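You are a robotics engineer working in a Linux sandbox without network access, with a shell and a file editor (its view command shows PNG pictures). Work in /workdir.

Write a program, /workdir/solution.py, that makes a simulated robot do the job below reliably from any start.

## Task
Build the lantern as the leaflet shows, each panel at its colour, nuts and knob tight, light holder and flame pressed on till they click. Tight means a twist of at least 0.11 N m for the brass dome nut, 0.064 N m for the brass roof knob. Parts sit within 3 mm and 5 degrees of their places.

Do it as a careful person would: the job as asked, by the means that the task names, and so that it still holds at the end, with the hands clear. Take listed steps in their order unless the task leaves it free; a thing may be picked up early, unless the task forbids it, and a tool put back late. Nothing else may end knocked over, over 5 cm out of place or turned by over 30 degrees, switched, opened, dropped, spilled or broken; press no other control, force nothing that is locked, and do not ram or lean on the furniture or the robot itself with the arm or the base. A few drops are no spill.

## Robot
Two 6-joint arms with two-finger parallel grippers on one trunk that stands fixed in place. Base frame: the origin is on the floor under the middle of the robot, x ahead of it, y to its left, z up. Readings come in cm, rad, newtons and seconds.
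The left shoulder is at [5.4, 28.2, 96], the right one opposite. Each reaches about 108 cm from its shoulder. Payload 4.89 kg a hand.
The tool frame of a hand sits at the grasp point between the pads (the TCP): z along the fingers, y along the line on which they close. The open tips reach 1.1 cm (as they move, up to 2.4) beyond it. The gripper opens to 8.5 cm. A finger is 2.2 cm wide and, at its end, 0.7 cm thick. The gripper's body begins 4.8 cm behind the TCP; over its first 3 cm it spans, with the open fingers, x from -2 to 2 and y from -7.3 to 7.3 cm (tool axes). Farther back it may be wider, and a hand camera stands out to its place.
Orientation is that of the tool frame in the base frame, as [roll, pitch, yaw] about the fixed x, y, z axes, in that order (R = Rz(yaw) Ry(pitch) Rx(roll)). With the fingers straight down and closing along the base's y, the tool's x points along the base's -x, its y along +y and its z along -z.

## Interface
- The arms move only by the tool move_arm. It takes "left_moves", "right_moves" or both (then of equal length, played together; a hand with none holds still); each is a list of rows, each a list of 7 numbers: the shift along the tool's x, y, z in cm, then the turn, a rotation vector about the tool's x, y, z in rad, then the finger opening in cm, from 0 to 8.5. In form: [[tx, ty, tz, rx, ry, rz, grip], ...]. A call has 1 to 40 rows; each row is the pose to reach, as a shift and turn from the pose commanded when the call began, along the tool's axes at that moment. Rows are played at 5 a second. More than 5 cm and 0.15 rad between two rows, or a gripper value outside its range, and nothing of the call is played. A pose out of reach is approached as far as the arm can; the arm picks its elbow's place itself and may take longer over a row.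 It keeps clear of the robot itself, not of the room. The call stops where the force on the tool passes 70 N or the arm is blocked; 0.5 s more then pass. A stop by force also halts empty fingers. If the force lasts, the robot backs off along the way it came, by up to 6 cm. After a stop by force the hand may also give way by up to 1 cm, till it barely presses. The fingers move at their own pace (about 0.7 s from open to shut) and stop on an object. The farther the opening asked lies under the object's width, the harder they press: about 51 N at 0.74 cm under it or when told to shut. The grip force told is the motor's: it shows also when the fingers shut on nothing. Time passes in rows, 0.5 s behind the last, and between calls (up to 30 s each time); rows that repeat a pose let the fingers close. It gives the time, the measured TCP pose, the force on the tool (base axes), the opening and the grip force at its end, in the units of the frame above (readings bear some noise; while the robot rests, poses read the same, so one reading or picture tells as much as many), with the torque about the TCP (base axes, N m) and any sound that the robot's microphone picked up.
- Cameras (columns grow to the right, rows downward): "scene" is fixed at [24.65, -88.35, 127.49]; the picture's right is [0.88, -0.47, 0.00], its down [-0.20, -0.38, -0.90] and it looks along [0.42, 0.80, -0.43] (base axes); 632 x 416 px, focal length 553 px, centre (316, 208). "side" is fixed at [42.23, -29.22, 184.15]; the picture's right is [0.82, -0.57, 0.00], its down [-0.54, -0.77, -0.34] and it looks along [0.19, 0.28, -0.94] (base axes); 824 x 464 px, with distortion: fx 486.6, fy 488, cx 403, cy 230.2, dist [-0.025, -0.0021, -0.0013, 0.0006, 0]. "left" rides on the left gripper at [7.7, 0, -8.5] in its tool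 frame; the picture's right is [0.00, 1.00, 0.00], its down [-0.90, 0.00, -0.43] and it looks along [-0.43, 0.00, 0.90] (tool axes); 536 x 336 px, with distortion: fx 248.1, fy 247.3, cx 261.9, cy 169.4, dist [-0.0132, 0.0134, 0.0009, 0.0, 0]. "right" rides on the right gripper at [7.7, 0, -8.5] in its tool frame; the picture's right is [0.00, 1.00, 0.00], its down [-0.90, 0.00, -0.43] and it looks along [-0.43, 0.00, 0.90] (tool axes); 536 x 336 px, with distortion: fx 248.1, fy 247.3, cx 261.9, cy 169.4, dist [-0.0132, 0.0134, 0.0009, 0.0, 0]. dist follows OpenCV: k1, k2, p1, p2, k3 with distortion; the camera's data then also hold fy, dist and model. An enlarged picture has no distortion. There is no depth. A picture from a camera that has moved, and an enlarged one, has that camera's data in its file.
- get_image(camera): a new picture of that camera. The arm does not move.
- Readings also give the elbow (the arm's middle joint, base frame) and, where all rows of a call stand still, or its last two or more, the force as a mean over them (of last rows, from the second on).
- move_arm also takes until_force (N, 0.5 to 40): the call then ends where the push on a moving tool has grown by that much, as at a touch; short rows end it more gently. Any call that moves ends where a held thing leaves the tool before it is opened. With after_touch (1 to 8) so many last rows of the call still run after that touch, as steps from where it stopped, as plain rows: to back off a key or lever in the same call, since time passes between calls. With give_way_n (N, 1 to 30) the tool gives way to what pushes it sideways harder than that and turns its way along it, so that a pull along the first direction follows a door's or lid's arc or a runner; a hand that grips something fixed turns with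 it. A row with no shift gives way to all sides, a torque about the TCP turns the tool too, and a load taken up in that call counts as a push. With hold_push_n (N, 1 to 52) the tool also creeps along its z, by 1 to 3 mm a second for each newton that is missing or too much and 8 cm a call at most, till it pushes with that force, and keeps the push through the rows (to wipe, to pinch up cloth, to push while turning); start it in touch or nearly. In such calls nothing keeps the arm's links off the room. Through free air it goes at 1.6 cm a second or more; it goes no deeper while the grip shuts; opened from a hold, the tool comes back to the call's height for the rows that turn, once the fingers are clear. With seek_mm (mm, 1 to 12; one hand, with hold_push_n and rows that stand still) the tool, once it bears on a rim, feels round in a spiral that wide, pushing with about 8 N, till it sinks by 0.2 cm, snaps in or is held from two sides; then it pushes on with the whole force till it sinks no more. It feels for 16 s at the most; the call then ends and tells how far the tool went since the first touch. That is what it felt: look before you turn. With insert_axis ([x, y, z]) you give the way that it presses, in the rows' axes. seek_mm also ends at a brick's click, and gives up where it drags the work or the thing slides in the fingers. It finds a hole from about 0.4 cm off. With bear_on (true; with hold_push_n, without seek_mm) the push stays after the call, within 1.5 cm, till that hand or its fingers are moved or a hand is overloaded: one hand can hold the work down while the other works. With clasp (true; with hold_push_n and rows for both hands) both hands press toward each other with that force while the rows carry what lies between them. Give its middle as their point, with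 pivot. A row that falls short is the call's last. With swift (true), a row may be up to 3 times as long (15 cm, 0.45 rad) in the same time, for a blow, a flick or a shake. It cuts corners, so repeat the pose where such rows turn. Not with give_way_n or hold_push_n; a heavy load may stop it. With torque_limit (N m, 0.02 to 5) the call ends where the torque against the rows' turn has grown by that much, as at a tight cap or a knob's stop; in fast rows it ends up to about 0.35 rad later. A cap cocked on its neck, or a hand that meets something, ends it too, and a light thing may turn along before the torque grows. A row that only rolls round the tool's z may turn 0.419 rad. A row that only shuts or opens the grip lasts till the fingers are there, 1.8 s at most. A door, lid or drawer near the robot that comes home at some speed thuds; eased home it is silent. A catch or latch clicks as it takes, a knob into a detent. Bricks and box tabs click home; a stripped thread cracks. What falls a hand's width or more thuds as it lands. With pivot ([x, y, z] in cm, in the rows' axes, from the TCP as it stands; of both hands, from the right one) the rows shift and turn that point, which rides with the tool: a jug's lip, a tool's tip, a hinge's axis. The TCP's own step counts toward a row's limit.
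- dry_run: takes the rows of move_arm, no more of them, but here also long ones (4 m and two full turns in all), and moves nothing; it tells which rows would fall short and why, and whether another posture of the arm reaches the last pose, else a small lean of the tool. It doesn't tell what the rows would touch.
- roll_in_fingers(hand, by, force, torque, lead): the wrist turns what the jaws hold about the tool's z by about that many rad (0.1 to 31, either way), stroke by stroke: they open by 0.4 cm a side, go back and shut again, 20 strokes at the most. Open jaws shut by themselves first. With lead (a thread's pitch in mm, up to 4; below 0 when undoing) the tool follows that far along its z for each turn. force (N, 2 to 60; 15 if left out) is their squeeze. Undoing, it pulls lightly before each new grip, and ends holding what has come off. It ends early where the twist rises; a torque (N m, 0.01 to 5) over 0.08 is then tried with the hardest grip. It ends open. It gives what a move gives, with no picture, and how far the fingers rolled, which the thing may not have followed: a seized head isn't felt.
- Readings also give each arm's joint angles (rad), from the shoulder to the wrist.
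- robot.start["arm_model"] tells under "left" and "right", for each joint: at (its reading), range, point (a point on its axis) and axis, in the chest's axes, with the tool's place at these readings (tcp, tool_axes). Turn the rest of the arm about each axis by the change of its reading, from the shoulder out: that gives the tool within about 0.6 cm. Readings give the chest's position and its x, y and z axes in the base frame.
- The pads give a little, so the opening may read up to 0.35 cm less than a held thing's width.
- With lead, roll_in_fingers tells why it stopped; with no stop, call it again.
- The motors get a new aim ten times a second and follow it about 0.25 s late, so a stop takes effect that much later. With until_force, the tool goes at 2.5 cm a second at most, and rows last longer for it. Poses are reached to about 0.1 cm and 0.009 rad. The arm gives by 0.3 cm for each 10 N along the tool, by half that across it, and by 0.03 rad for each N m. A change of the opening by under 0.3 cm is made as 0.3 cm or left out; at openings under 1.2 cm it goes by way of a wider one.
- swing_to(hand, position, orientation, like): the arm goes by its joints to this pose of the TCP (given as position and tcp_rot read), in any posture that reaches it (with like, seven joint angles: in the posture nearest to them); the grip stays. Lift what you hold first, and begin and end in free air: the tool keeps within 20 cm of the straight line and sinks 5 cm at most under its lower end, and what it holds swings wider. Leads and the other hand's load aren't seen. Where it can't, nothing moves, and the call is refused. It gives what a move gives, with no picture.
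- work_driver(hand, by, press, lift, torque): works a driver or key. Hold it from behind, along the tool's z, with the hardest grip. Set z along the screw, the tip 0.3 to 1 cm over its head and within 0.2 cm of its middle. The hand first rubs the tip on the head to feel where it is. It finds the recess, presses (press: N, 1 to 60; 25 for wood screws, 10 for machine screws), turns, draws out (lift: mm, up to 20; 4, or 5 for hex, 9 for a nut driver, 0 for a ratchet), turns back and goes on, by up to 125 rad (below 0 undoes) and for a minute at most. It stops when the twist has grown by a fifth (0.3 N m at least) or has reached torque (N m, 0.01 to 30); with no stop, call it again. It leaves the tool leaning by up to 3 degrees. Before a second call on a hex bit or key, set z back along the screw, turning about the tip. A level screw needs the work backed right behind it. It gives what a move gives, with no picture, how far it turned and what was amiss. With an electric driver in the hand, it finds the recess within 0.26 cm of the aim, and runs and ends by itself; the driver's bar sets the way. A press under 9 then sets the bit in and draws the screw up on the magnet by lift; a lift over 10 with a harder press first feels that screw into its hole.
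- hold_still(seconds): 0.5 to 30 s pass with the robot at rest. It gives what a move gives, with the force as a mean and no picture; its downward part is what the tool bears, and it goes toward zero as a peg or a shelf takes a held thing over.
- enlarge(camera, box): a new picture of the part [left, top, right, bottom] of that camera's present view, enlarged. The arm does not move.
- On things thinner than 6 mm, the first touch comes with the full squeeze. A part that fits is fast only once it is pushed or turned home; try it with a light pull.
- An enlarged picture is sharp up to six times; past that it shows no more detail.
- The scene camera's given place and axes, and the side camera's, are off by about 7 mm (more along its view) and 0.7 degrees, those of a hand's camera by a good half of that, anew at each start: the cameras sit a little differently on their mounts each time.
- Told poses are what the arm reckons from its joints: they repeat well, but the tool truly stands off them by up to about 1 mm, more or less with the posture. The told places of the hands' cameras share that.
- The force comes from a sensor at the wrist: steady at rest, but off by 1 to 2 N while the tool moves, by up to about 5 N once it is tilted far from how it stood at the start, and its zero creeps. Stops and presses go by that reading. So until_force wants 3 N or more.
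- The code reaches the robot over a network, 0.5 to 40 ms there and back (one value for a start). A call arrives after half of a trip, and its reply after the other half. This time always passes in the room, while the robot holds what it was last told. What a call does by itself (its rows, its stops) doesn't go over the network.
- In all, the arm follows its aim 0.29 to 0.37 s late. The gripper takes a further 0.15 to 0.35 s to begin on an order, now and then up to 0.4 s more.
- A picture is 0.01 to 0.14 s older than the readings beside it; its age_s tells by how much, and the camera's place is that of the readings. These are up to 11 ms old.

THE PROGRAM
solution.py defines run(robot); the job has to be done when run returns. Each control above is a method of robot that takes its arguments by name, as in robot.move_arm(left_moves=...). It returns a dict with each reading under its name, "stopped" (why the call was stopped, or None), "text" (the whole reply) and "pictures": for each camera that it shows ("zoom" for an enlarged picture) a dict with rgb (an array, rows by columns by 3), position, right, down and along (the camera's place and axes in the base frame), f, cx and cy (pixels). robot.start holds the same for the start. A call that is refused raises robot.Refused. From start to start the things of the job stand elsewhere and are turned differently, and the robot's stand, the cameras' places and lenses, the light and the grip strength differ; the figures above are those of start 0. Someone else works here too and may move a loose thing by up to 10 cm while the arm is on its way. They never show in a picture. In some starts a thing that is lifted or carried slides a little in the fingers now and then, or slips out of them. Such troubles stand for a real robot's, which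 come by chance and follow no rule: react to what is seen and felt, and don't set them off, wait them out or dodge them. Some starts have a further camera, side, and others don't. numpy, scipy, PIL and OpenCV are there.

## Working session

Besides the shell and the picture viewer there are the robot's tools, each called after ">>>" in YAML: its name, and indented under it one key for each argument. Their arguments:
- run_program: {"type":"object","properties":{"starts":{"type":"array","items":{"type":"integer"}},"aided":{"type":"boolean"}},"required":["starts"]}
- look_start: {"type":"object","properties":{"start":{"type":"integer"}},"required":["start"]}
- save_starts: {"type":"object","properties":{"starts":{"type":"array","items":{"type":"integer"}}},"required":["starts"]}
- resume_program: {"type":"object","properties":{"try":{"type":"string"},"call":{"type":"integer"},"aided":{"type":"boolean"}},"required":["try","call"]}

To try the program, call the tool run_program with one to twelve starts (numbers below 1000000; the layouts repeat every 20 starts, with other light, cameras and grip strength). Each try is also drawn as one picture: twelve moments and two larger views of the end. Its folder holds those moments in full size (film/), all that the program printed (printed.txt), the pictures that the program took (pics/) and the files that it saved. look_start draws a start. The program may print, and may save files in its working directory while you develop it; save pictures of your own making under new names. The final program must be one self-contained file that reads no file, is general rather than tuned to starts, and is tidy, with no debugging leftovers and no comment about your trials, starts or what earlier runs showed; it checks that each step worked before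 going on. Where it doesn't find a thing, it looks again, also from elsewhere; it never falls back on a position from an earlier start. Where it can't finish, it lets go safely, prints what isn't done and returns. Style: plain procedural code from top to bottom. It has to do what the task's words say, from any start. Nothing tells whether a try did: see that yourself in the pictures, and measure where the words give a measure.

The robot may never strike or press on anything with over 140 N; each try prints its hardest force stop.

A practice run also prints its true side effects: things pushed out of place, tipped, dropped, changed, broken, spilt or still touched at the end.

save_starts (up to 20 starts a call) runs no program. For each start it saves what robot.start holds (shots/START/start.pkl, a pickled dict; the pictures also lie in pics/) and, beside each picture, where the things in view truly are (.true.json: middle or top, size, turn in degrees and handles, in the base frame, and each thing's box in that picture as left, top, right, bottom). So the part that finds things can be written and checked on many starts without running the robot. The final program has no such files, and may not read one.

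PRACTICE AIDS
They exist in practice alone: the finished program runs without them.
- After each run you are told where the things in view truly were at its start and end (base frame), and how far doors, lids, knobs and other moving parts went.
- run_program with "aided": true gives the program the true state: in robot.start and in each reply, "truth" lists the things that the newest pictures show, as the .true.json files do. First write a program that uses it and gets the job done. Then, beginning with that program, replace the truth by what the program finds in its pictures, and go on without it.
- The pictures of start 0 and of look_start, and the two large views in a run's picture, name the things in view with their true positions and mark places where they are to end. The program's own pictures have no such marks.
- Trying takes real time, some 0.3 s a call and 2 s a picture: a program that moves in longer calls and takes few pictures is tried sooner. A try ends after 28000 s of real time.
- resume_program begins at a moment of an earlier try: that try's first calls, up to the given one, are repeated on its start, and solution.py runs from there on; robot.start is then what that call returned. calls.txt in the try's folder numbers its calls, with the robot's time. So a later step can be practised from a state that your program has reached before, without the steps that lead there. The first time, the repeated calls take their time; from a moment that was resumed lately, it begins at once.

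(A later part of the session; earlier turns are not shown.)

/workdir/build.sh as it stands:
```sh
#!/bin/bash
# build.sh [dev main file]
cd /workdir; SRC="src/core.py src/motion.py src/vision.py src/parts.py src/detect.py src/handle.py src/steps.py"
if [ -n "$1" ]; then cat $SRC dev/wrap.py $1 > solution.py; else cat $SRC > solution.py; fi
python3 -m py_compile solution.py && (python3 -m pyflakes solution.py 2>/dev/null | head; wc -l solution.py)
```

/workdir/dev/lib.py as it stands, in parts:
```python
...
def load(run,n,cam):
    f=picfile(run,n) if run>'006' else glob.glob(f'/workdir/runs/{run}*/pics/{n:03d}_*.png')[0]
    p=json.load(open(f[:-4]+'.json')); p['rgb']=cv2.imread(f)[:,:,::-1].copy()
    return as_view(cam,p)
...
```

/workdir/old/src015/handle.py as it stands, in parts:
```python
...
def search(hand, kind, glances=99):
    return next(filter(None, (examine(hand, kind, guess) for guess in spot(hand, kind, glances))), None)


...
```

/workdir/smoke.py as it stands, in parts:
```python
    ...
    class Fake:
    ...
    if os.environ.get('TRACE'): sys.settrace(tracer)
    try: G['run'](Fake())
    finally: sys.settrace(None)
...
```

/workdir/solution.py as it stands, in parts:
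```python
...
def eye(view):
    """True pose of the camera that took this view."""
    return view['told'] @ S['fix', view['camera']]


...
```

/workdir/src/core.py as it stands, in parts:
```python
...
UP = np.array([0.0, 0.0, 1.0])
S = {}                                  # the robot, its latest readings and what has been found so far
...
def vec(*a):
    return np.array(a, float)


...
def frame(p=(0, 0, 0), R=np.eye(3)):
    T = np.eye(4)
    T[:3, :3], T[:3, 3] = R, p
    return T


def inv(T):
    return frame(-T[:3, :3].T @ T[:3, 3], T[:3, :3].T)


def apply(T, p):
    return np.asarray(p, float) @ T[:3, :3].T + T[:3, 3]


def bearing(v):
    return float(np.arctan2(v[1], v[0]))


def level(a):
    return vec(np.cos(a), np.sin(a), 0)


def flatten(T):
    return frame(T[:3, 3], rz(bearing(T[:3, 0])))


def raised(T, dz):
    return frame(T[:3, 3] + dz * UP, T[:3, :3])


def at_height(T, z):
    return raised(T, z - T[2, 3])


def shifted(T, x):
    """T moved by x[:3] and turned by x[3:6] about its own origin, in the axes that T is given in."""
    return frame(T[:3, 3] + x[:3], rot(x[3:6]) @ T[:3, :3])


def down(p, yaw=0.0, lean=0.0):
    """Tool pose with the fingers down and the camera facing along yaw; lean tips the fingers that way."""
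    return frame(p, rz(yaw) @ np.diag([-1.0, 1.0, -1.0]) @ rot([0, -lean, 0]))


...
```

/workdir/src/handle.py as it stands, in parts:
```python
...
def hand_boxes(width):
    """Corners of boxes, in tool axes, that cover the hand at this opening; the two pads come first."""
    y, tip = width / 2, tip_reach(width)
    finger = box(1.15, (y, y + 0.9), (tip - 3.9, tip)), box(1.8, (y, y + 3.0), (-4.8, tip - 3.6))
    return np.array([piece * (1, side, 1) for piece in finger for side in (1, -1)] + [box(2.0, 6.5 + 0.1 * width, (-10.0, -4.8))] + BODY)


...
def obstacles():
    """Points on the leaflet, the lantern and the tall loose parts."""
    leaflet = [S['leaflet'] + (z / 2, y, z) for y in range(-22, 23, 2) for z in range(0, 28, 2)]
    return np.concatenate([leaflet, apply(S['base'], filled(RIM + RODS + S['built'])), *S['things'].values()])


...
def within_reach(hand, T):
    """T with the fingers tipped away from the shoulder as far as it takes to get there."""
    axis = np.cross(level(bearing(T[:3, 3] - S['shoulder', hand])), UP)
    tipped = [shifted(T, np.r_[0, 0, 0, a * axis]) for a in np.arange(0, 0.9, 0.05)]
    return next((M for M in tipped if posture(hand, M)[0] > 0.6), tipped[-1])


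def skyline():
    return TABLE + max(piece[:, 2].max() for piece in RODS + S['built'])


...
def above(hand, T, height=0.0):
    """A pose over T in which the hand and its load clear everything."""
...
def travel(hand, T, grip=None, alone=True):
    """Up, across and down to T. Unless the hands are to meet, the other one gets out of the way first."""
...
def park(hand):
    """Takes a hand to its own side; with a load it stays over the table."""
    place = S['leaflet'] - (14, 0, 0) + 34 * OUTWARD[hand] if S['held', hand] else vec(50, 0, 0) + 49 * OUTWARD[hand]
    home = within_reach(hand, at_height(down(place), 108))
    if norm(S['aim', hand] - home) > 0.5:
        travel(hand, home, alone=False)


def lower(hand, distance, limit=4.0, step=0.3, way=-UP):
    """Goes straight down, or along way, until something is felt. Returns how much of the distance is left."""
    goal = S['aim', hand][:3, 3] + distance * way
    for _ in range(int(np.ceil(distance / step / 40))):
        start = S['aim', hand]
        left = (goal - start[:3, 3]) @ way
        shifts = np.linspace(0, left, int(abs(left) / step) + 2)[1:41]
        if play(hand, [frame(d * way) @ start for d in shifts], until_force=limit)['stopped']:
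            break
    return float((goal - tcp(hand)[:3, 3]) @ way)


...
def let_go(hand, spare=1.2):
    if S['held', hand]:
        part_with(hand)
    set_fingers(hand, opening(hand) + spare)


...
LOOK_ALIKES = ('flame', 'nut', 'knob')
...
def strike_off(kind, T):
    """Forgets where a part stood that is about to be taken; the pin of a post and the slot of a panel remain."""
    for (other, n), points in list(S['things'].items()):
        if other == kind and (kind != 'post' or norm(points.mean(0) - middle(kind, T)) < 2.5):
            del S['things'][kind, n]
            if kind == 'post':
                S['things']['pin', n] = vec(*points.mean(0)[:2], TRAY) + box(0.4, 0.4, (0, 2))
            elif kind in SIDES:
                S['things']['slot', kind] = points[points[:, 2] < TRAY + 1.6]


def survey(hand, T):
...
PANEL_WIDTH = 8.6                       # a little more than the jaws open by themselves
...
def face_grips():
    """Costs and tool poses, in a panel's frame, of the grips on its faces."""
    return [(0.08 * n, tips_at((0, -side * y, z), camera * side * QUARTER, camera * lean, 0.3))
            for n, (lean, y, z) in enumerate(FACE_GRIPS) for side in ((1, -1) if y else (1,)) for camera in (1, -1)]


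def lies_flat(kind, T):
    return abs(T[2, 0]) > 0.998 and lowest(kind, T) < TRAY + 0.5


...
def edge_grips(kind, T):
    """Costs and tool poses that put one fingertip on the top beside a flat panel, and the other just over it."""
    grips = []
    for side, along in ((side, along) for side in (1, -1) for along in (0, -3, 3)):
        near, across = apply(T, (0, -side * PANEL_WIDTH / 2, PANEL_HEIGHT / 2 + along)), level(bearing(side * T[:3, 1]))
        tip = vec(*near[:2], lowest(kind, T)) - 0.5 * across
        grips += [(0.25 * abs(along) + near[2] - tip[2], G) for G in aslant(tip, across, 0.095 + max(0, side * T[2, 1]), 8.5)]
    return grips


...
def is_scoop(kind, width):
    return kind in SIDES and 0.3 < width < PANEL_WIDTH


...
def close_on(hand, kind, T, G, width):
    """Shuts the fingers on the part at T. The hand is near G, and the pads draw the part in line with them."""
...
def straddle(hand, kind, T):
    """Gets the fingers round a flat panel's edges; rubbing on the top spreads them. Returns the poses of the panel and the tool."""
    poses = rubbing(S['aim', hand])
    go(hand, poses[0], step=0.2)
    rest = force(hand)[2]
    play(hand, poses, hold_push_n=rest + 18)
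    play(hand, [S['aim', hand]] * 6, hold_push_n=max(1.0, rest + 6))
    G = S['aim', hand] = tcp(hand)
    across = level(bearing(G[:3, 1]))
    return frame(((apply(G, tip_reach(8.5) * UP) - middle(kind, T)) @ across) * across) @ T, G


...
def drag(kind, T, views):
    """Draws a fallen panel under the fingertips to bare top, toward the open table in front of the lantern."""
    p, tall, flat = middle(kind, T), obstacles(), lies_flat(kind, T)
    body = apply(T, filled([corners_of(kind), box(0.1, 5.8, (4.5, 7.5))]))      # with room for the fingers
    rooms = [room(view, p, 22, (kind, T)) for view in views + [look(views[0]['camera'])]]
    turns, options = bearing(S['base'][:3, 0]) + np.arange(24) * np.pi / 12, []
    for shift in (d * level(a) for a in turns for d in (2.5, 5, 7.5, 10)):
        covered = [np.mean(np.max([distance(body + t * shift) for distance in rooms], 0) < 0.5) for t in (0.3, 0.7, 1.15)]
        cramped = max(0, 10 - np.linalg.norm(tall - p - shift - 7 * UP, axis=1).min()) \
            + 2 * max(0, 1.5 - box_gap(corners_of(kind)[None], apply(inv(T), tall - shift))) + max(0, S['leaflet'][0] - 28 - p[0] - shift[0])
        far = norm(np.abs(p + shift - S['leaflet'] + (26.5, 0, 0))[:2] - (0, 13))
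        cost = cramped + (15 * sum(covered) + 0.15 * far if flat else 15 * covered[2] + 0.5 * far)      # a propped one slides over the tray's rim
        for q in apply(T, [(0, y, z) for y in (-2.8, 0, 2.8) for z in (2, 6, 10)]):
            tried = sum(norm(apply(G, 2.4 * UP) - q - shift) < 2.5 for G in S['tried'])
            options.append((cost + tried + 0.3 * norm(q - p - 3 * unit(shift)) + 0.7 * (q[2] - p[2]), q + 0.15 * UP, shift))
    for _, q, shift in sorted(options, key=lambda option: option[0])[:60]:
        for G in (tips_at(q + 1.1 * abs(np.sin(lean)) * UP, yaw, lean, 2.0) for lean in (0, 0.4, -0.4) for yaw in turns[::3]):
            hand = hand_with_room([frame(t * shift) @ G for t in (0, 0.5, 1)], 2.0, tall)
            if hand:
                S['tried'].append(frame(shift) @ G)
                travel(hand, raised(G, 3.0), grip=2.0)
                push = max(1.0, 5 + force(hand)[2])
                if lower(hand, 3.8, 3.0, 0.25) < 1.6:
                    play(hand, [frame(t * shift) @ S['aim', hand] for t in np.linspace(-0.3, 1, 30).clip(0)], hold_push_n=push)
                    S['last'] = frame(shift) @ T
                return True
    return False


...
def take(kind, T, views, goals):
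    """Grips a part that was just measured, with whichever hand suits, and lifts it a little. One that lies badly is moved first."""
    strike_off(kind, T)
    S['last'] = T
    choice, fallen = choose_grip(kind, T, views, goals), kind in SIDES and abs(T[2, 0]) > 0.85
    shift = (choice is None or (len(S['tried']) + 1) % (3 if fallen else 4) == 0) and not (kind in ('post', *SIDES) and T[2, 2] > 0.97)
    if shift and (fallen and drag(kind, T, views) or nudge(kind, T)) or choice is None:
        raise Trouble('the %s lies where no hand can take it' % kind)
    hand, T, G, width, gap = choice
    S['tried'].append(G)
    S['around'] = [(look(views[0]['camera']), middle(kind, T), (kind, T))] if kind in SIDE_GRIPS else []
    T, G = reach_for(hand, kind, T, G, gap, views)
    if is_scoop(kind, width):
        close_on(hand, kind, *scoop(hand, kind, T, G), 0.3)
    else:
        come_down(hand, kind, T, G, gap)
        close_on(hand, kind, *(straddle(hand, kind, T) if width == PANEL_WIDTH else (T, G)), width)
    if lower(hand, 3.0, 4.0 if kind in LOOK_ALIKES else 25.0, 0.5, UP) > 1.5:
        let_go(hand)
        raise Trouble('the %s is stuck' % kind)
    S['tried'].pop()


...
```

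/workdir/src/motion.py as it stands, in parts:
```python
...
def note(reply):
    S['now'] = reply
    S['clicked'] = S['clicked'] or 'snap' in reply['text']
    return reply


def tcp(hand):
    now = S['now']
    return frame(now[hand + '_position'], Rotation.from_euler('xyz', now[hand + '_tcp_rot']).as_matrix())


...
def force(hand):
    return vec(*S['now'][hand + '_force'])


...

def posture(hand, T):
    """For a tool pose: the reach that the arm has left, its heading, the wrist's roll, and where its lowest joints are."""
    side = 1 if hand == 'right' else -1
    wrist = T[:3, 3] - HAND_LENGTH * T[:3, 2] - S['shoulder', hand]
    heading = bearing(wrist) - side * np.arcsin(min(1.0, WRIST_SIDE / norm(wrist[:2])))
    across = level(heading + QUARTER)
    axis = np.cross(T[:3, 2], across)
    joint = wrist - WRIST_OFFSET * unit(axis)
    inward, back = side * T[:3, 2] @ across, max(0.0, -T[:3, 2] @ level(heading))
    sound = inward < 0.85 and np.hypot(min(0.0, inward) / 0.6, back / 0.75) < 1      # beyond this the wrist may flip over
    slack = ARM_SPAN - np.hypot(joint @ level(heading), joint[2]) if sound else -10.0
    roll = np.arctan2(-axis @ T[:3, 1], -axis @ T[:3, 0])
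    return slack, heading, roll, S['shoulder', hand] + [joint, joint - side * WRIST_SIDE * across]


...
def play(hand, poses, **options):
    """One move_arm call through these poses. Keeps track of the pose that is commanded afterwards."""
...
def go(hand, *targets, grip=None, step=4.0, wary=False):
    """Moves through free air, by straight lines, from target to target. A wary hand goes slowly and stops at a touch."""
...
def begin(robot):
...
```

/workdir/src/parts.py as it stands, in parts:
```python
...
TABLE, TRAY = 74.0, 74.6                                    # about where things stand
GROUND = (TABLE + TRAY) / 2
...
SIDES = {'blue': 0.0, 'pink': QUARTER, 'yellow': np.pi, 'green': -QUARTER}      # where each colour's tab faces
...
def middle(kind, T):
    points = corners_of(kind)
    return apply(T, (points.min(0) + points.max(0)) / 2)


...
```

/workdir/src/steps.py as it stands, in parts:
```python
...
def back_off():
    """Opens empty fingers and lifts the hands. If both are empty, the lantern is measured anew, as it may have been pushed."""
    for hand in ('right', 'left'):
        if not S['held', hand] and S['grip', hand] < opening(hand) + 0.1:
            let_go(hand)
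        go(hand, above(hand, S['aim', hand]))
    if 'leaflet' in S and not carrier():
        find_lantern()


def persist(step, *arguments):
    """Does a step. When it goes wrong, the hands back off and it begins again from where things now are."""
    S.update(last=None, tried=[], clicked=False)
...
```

```bash
cd /workdir && python3 - <<'E'
exec(open('dev/ed.py').read())
H='src/handle.py'
import inspect; print(open('dev/ed.py').read())
def S_(f,a,b):
    s=open(f).read(); assert s.count(a)==1,(a,s.count(a)); open(f,'w').write(s.replace(a,b))
S_(H,"""    rest = force(hand)[2]
    play(hand, poses, hold_push_n=rest + 18)
""","""    rest, push = force(hand)[2], 18
    if apply(poses[0], np.concatenate(hand_boxes(8.5)[:2]))[:, 2].min() > GROUND + 0.1:      # a hard rub would take the tray along
        closer = 0.5 * level(bearing(poses[0][2, 1] * poses[0][:3, 1]))
        play(hand, [frame(k / 10 * closer) @ poses[0] for k in range(1, 11)], hold_push_n=max(1.0, rest + 3))
        poses, push = [frame(closer + (S['aim', hand] - poses[0])[2, 3] * UP) @ P for P in poses], 10
    play(hand, poses, hold_push_n=rest + push)
""")
S_(H,"for along in (0, -3, 3)):\n        near,","for along in (0, -1, 1)):\n        near,")
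S_(H,"grips += [(0.25 * abs(along) + near[2]","grips += [(0.6 * abs(along) + near[2]")
S_(H,"""    if kind in SIDES:
        by_faces = [(cost, T, T @ G, 0.3) for cost, G in face_grips()] if abs(T[2, 0]) < 0.92 else []
        by_edges = [(cost + 2, T, G, PANEL_WIDTH) for cost, G in edge_grips(kind, T)] if lies_flat(kind, T) else []
        return by_faces + by_edges + [(cost""","""    if kind in SIDES and lies_flat(kind, T):
        return [(cost, T, G, PANEL_WIDTH) for cost, G in edge_grips(kind, T)]
    if kind in SIDES:
        by_faces = [(cost, T, T @ G, 0.3) for cost, G in face_grips()] if abs(T[2, 0]) < 0.92 else []
        return by_faces + [(cost""")
S_(H,'''to bare top, toward the open table in front of the lantern."""
    p, tall, flat = middle(kind, T), obstacles(), lies_flat(kind, T)
''','''to bare top: toward the open table, or inward where a tray's rim pens it in."""
    p, tall, flat = middle(kind, T), obstacles(), lies_flat(kind, T)
    lengths, back, aside = ((1.5, 2.5), 18, 32) if flat and p[2] > TRAY else ((2.5, 5, 7.5, 10), 26.5, 13)
''')
S_(H,"for a in turns for d in (2.5, 5, 7.5, 10)):","for a in turns for d in lengths):")
S_(H,"+ (26.5, 0, 0))[:2] - (0, 13))","+ (back, 0, 0))[:2] - (0, aside))")
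S_(H,"""    if is_scoop(kind, width):
        close_on(""","""    unladen = force(hand)[2]
    if is_scoop(kind, width):
        close_on(""")
S_(H,"""    if lower(hand, 3.0, 4.0 if kind in LOOK_ALIKES else 25.0, 0.5, UP) > 1.5:
        let_go(hand)
""","""    racked = kind in ('post', *SIDES) and T[2, 2] > 0.99
    if racked and T[2, 2] < 0.9999:
        go(hand, flatten(T) @ inv(T) @ S['aim', hand])      # drawn out askew, it would jam and lift its tray
    low = S['aim', hand]
    if lower(hand, 3.0, 4.0 if kind in LOOK_ALIKES else 25.0, 0.5, UP) > 1.5 or racked and force(hand)[2] < unladen - 3.0:
        go(hand, low, step=0.5)
        let_go(hand)
""")
S_('src/motion.py','def posture(hand, T):','def posture(hand, T, most_inward=0.85):')
S_('src/motion.py','sound = inward < 0.85 and','sound = inward < most_inward and')
S_(H,"if posture(hand, M)[0] > 0.6), tipped[-1])","if posture(hand, M, 0.95)[0] > 0.6), tipped[-1])")
S_(H,'''def lower(hand, distance''','''def unwind(hand):
    """Swings an arm whose joints have come to their ends up and back into the posture that it began in."""
    T = within_reach(hand, at_height(down(tcp(hand)[:3, 3]), skyline() + 22))
    note(S['robot'].swing_to(hand=hand, position=T[:3, 3].tolist(), orientation=Rotation.from_matrix(T[:3, :3]).as_euler('xyz').tolist(),
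                             like=list(S['robot'].start[hand + '_joint angles'])))
    S['aim', hand] = tcp(hand)


def lower(hand, distance''')
S_('src/steps.py',"""        go(hand, above(hand, S['aim', hand]))
    if 'leaflet' in S and not""","""        try:
            go(hand, above(hand, S['aim', hand]))
        except Trouble:
            if 'at its end' not in S['now']['text'] or tcp(hand)[2, 3] < skyline():
                raise
            unwind(hand)
    if 'leaflet' in S and not""")
E
grep -n -A3 "^def flatten" src/*.py; grep -n "GROUND *[=,]" src/core.py src/parts.py | head -2
python3 - <<'E'
import glob,re,numpy as np,pickle
print([k for k in pickle.load(open('/workdir/shots/0/start.pkl','rb')) if 'joint' in k])
d=[]
for f in glob.glob('/workdir/runs/03[02]_*/res.txt')+glob.glob('/workdir/runs/02[5-9]_*/res.txt'):
    L=open(f).read().split('\n'); fz=lambda l:float(re.search(r'F \[([^\]]*)\]',l).group(1).split()[2])
    for i,l in enumerate(L):
        if "'until_force': 25.0" in l:
            w=float(re.search(r' w ([\d.]+)',l).group(1))
            if (w<.5 or 2.05<w<2.25) and "'until_force': 3.0" in L[i-2]: d.append((round(fz(l)-fz(L[i-3]),1),w,f.split('/')[3],l[:5]))
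d.sort(); print(len(d),d[:8])
E
cat > dev/x9.py <<'E'

def main(robot):
    begin(robot); S['base']=frame((70.8,-22.2,74)); S['leaflet']=vec(85.3,-22.2,74)
    global within_reach,find_lantern
    find_lantern=lambda:0
    park('left'); G=down((56.8,-15.4,100),np.radians(71.5),1.05); L(G[:3,2],posture('right',G)[:3])
    travel('right',G); go('right',above('right',raised(G,3))); L('up ok')
    axis=np.cross(level(bearing(G[:3,3]-S['shoulder','right'])),UP)
    try: go('right',shifted(raised(G,3),np.r_[0,0,0,.7*axis])); travel('right',down((62,-10,100),-2))
    except (Trouble,robot.Refused) as e: L('!!',e)
    for k in range(2):
        try: back_off(); travel('right',down((62,-10,100),-2)); L('free',S['now']['right_joint angles'])
        except (Trouble,robot.Refused) as e: L('!!',e)
    unwind('right'); L('unwound',tcp('right')[:3,3],S['now']['right_joint angles']); park('right'); L('parked',tcp('right')[:3,3])
E
./build.sh dev/x9.py
```

```text
def sub(f,a,b,n=1):
    p='/workdir/'+(f if '/' in f else 'src/%s.py'%f); s=open(p).read()
    assert s.count(a)>=1,('missing',f,a[:70])
    assert n==0 or s.count(a)==n,('count',s.count(a),a[:70])
    open(p,'w').write(s.replace(a,b))
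def redo(f,start,end,b):
    p='/workdir/'+(f if '/' in f else 'src/%s.py'%f); s=open(p).read()
    i=s.index(start); j=s.index(end,i+1) if end else len(s)
    open(p,'w').write(s[:i]+b+s[j:])

src/core.py:69:def flatten(T):
src/core.py-70-    return frame(T[:3, 3], rz(bearing(T[:3, 0])))
src/core.py-71-
src/core.py-72-
src/parts.py:7:GROUND = (TABLE + TRAY) / 2
['left_joint angles', 'right_joint angles']
350 [(-4.3, 0.31, '032_start9', ' 445 '), (-2.1, 2.21, '032_start9', ' 165 '), (-2.0, 2.21, '027_start83', ' 196 '), (-1.9, 2.2, '029_start75', ' 136 '), (-1.8, 0.3, '025_start64', ' 567 '), (-1.8, 0.32, '029_start79', '1065 '), (-1.8, 2.21, '027_start80', ' 272 '), (-1.7, 0.29, '027_start79', ' 401 ')]
2255 solution.py
```

>>> run_program:
  starts: [3]

```text
start 3: the program ran to its end; ended at 38 s after 19 calls; force stops 0; side effects: none; picture: runs/033_start3/film.png
truly, at the start (base frame, cm): lantern base middle [70.8, -22.2, 81.9], turned -75.0 degrees; grooved corner post middle [60.7, 8.6, 80.6], turned -94.0 degrees; yellow sun panel middle [73.7, 17.6, 80.5], turned -94.0 degrees; grooved corner post middle [60.2, 1.6, 80.6], turned -4.0 degrees; green leaf panel middle [60.1, 18.7, 80.5], turned -94.0 degrees; grooved corner post middle [69.7, 7.9, 80.6], turned 86.0 degrees; blue wave panel middle [80.5, 17.1, 80.5], turned -94.0 degrees; grooved corner post middle [69.2, 0.9, 80.6], turned -94.0 degrees; pink heart panel middle [66.9, 18.2, 80.5], turned -94.0 degrees; battery tea light middle [64.6, -47.0, 76.1], turned -88.0 degrees; lantern top frame middle [76.3, -42.5, 76.1], turned -88.0 degrees; lantern roof middle [76.8, -57.0, 77.0], turned -88.0 degrees; brass dome nut middle [58.9, -39.2, 75.5], turned 133.0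 degrees; brass dome nut middle [57.8, -43.2, 75.5], turned -88.0 degrees; brass dome nut middle [58.0, -48.2, 75.5], turned -88.0 degrees; brass dome nut middle [58.2, -53.2, 75.5], turned -88.0 degrees
truly, at the end (base frame, cm): lantern base middle [70.8, -22.2, 81.9], turned -75.0 degrees; grooved corner post middle [60.7, 8.6, 80.6], turned -94.0 degrees; yellow sun panel middle [73.7, 17.6, 80.5], turned -94.0 degrees; grooved corner post middle [60.2, 1.6, 80.6], turned -4.0 degrees; green leaf panel middle [60.1, 18.7, 80.5], turned -94.0 degrees; grooved corner post middle [69.7, 7.9, 80.6], turned 86.0 degrees; blue wave panel middle [80.5, 17.1, 80.5], turned -94.0 degrees; grooved corner post middle [69.2, 0.9, 80.6], turned -94.0 degrees; pink heart panel middle [66.9, 18.2, 80.5], turned -94.0 degrees; battery tea light middle [64.6, -47.0, 76.1], turned -88.0 degrees; lantern top frame middle [76.3, -42.5, 76.1], turned -88.0 degrees; lantern roof middle [76.8, -57.0, 77.0], turned -88.0 degrees; brass dome nut middle [58.9, -39.2, 75.5], turned 133.0 degrees; brass dome nut middle [57.8, -43.2, 75.5], turned -88.0 degrees; brass dome nut middle [58.0, -48.2, 75.5], turned -88.0 degrees; brass dome nut middle [58.2, -53.2, 75.5], turned -88.0 degrees
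calls 19 cpu 1 real 24
```

```bash
cd /workdir && cut -c1-230 runs/033_start3/log.txt | head -30; ./build.sh && time timeout 200 python3 -u smoke.py 0.005 1 | tail -8
```

```text
   1    3.0 [ 0.28  0.82 -0.5 ] (-10.0, np.float64(-0.15413127019858205), np.float64(1.2408960088921577))
   3    8.3 up ok
   7   20.5 back_off
  12   25.9 free [0.309, 0.375, 0.0, 1.489, 1.862, 1.569, 2.306]
  12   25.9 back_off
  17   31.4 free [0.309, 0.375, 0.0, 1.489, 1.862, 1.569, 2.306]
  18   34.4    swin r {'hand': 'right', 'position': [62.0, -10.0, 111.7], 'orientation': [3.141592653589793, 0.0, 3.141592653589793], 'like': [-0.215, -0.009, 0.0, 1.991, 1.981, 1.571, -0.215]} [ 61.99  -9.96 111.68] F [ 0.5 -0.6 
  18   34.4 unwound [ 61.99  -9.96 111.68] [0.311, 0.333, 0.0, 1.246, 1.58, 1.571, 0.312]
  19   37.6 parked [ 50.1  -49.08 108.04]
2093 solution.py
Trying again at 265 s, as the post slipped out of the fingers.
Trying again at 297 s, as something is in the way of the fingers at the post.
Trying again at 766 s, as the nut slipped out of the fingers.
The lantern is built.
real	0m5.309s
user	0m5.298s
sys	0m0.080s
```

```bash
cd /workdir && time TRACE=1 timeout 100 python3 -u smoke.py 0.02 3 | grep -vE "^Trying" | cut -c1-130 | head -70; cp solution.py old/final_b.py; awk 'length>155' solution.py | wc -l
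```

```text
The lantern is built.
The lantern is built.
The lantern is built.
not run 868 T = within_reach(hand, at_height(down(tcp(hand)[:3, 3]), skyline() + 22))
not run 869 note(S['robot'].swing_to(hand=hand, position=T[:3, 3].tolist(), orientation=Rotation.from_
not run 870 like=list(S['robot'].start[hand + '_joint angles'])))
not run 871 S['aim', hand] = tcp(hand)
not run 894 S['aim', hand] = frame(aim[:3, 3], now[:3, :3])
not run 897 there = frame(aim[:3, 3] + miss, (T if askew else aim)[:3, :3])
not run 898 play(hand, [raised(there, 0.2), there])
not run 905 play(hand, [raised(S['aim', hand], 0.03 * force(hand)[2])] * 2)
not run 960 borne = high > 1.3 or size_of(kind) > 5
not run 994 take_stock(view, ['roof'])
not run 1004 areas += [(apply(S['base'], z * UP), 4, 1) for z in (BASE_FLOOR, 4.2, FRAME_TOP)]
not run 1023 yield last
not run 1048 return 0.0, T
not run 1055 T = measure(kind, turned_over(kind, T), views, LOOSE)[1]
not run 1153 grips = []
not run 1154 for side, along in ((side, along) for side in (1, -1) for along in (0, -1, 1)):
not run 1155 near, across = apply(T, (0, -side * PANEL_WIDTH / 2, PANEL_HEIGHT / 2 + along)), level(bea
not run 1156 tip = vec(*near[:2], lowest(kind, T)) - 0.5 * across
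not run 1157 grips += [(0.6 * abs(along) + near[2] - tip[2], G) for G in aslant(tip, across, 0.095 + ma
not run 1158 return grips
not run 1163 side, rows = np.sign(G[2, 1]), np.arange(40)
not run 1164 across, tip = level(bearing(side * G[:3, 1])), frame(apply(G, (0, -4.25 * side, tip_reach(
not run 1165 return [shifted(tip, np.r_[d * across, a * np.cross(UP, across)]) @ inv(tip) @ G
not run 1166 for d, a in zip(np.interp(rows, (7, 17, 39), (0.62, 1.05, 1.3)), np.interp(rows, (0, 5, 18
not run 1212 return [(cost, T, G, PANEL_WIDTH) for cost, G in edge_grips(kind, T)]
not run 1306 poses = rubbing(S['aim', hand])
not run 1307 go(hand, poses[0], step=0.2)
not run 1308 rest, push = force(hand)[2], 18
not run 1309 if apply(poses[0], np.concatenate(hand_boxes(8.5)[:2]))[:, 2].min() > GROUND + 0.1:      #
not run 1310 closer = 0.5 * level(bearing(poses[0][2, 1] * poses[0][:3, 1]))
not run 1311 play(hand, [frame(k / 10 * closer) @ poses[0] for k in range(1, 11)], hold_push_n=max(1.0,
not run 1312 poses, push = [frame(closer + (S['aim', hand] - poses[0])[2, 3] * UP) @ P for P in poses],
not run 1313 play(hand, poses, hold_push_n=rest + push)
not run 1314 play(hand, [S['aim', hand]] * 6, hold_push_n=max(1.0, rest + 6))
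not run 1315 G = S['aim', hand] = tcp(hand)
not run 1316 across = level(bearing(G[:3, 1]))
not run 1317 return frame(((apply(G, tip_reach(8.5) * UP) - middle(kind, T)) @ across) * across) @ T, G
not run 1341 poses = path + [raised(G, d) for G in (path[0], path[-1]) for d in (4, 8, 12)]
not run 1342 return next((hand for hand in ('right', 'left') if reachable(hand, *poses) and all(clearan
not run 1347 p, tall, flat = middle(kind, T), obstacles(), lies_flat(kind, T)
not run 1348 lengths, back, aside = ((1.5, 2.5), 18, 32) if flat and p[2] > TRAY else ((2.5, 5, 7.5, 10
not run 1349 body = apply(T, filled([corners_of(kind), box(0.1, 5.8, (4.5, 7.5))]))      # with room fo
not run 1350 rooms = [room(view, p, 22, (kind, T)) for view in views + [look(views[0]['camera'])]]
not run 1351 turns, options = bearing(S['base'][:3, 0]) + np.arange(24) * np.pi / 12, []
not run 1352 for shift in (d * level(a) for a in turns for d in lengths):
not run 1353 covered = [np.mean(np.max([distance(body + t * shift) for distance in rooms], 0) < 0.5) fo
not run 1354 cramped = max(0, 10 - np.linalg.norm(tall - p - shift - 7 * UP, axis=1).min()) \
not run 1355 + 2 * max(0, 1.5 - box_gap(corners_of(kind)[None], apply(inv(T), tall - shift))) + max(0, 
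not run 1356 far = norm(np.abs(p + shift - S['leaflet'] + (back, 0, 0))[:2] - (0, aside))
not run 1357 cost = cramped + (15 * sum(covered) + 0.15 * far if flat else 15 * covered[2] + 0.5 * far)
not run 1358 for q in apply(T, [(0, y, z) for y in (-2.8, 0, 2.8) for z in (2, 6, 10)]):
not run 1359 tried = sum(norm(apply(G, 2.4 * UP) - q - shift) < 2.5 for G in S['tried'])
not run 1360 options.append((cost + tried + 0.3 * norm(q - p - 3 * unit(shift)) + 0.7 * (q[2] - p[2]), 
not run 1361 for _, q, shift in sorted(options, key=lambda option: option[0])[:60]:
not run 1362 for G in (tips_at(q + 1.1 * abs(np.sin(lean)) * UP, yaw, lean, 2.0) for lean in (0, 0.4, -
not run 1363 hand = hand_with_room([frame(t * shift) @ G for t in (0, 0.5, 1)], 2.0, tall)
not run 1364 if hand:
not run 1365 S['tried'].append(frame(shift) @ G)
not run 1366 travel(hand, raised(G, 3.0), grip=2.0)
not run 1367 push = max(1.0, 5 + force(hand)[2])
not run 1368 if lower(hand, 3.8, 3.0, 0.25) < 1.6:
not run 1369 play(hand, [frame(t * shift) @ S['aim', hand] for t in np.linspace(-0.3, 1, 30).clip(0)], 
not run 1370 S['last'] = frame(shift) @ T
not run 1371 return True
not run 1372 return False
not run 1377 p, tall, options = middle(kind, T), obstacles(), []
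not run 1378 turns = bearing(S['base'][:3, 0]) + np.arange(24) * np.pi / 12
0
real	0m21.760s
user	0m21.204s
sys	0m0.293s
```

```bash
cd /workdir && python3 - <<'E'
s=open('smoke.py').read()
s=s.replace("    try: G['run'](Fake())","""    G['begin'](Fake()); G['get_bearings'](); S['things']={k:v for k,v in S['things'].items() if k[0]!='post'}
    goals=G['all_round'](G['on_base'](14,(5,0,0)),2); p0=G['play']
    def play(h,P,**o):
        if o: print('  ',h,len(P),P[-1][:3,3].round(2),o)
        return p0(h,P,**o)
    G['play']=play
    for z,tilt,n in((74.75,np.pi/2,0),(74.15,np.pi/2,0),(74.75,np.pi/2,2),(74.15,np.pi/2,2),(74.6,.08,0)):
        T=frame((68,13,z),G['rot']([0,tilt,0])); S['tried']=[np.eye(4)]*n; S['held','left']=S['held','right']=None
        G['travel']('left',G['down']((70,10,100)),grip=8.5); print(z,tilt,n)
        try: G['take']('blue',T,[G['look']('left')],goals); print(G['carrier'](),G['tcp'](G['carrier']())[:3,2].round(2))
        except G['Trouble'] as e: print(e,(S['last']-T)[:3,3])
    sys.exit()
    try: pass""")
open('/tmp/sm2.py','w').write(s)
E
timeout 100 python3 /tmp/sm2.py 0 1; cmp solution.py old/final_b.py
```

```text
74.75 1.5707963267948966 0
   left 8 [73.95 13.63 75.61] {'until_force': 3.0}
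   left 40 [73.95 12.19 75.23] {'hold_push_n': np.float64(18.0)}
   left 6 [73.95 12.19 75.23] {'hold_push_n': np.float64(6.0)}
   left 7 [73.95 12.19 78.23] {'until_force': 25.0}
left [-0.    0.02 -1.  ]
74.15 1.5707963267948966 0
   left 8 [73.95 13.63 75.01] {'until_force': 3.0}
   left 40 [73.95 12.19 74.63] {'hold_push_n': np.float64(18.0)}
   left 6 [73.95 12.19 74.63] {'hold_push_n': np.float64(6.0)}
   left 7 [73.95 12.19 77.63] {'until_force': 25.0}
left [ 0.    0.02 -1.  ]
74.75 1.5707963267948966 2
   right 16 [74.   15.8  76.47] {'until_force': 3.0}
   right 30 [74.   17.3  76.47] {'hold_push_n': np.float64(5.0)}
the blue lies where no hand can take it [0.  1.5 0. ]
74.15 1.5707963267948966 2
   right 16 [70.   10.2  75.87] {'until_force': 3.0}
   right 30 [62.93  3.13 75.87] {'hold_push_n': np.float64(5.0)}
the blue lies where no hand can take it [-7.07106781 -7.07106781  0.        ]
74.6 0.08 0
   right 14 [68.82 13.   84.84] {'until_force': 3.0}
   right 7 [68.   13.   87.87] {'until_force': 25.0}
right [-0.  0. -1.]
```

```bash
cd /workdir && sed -i 's/in((74.75,np.pi\/2,0)/in((75.1,np.pi\/2,0)/' /tmp/sm2.py && timeout 100 python3 /tmp/sm2.py 0 1 | head -7
```

```text
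75.1 1.5707963267948966 0
   left 8 [73.95 13.63 75.96] {'until_force': 3.0}
   left 10 [73.95 12.51 76.06] {'hold_push_n': np.float64(3.0)}
   left 40 [73.95 11.69 75.58] {'hold_push_n': np.float64(10.0)}
   left 6 [73.95 11.69 75.58] {'hold_push_n': np.float64(6.0)}
   left 7 [73.95 11.69 78.58] {'until_force': 25.0}
left [-0.    0.02 -1.  ]
```

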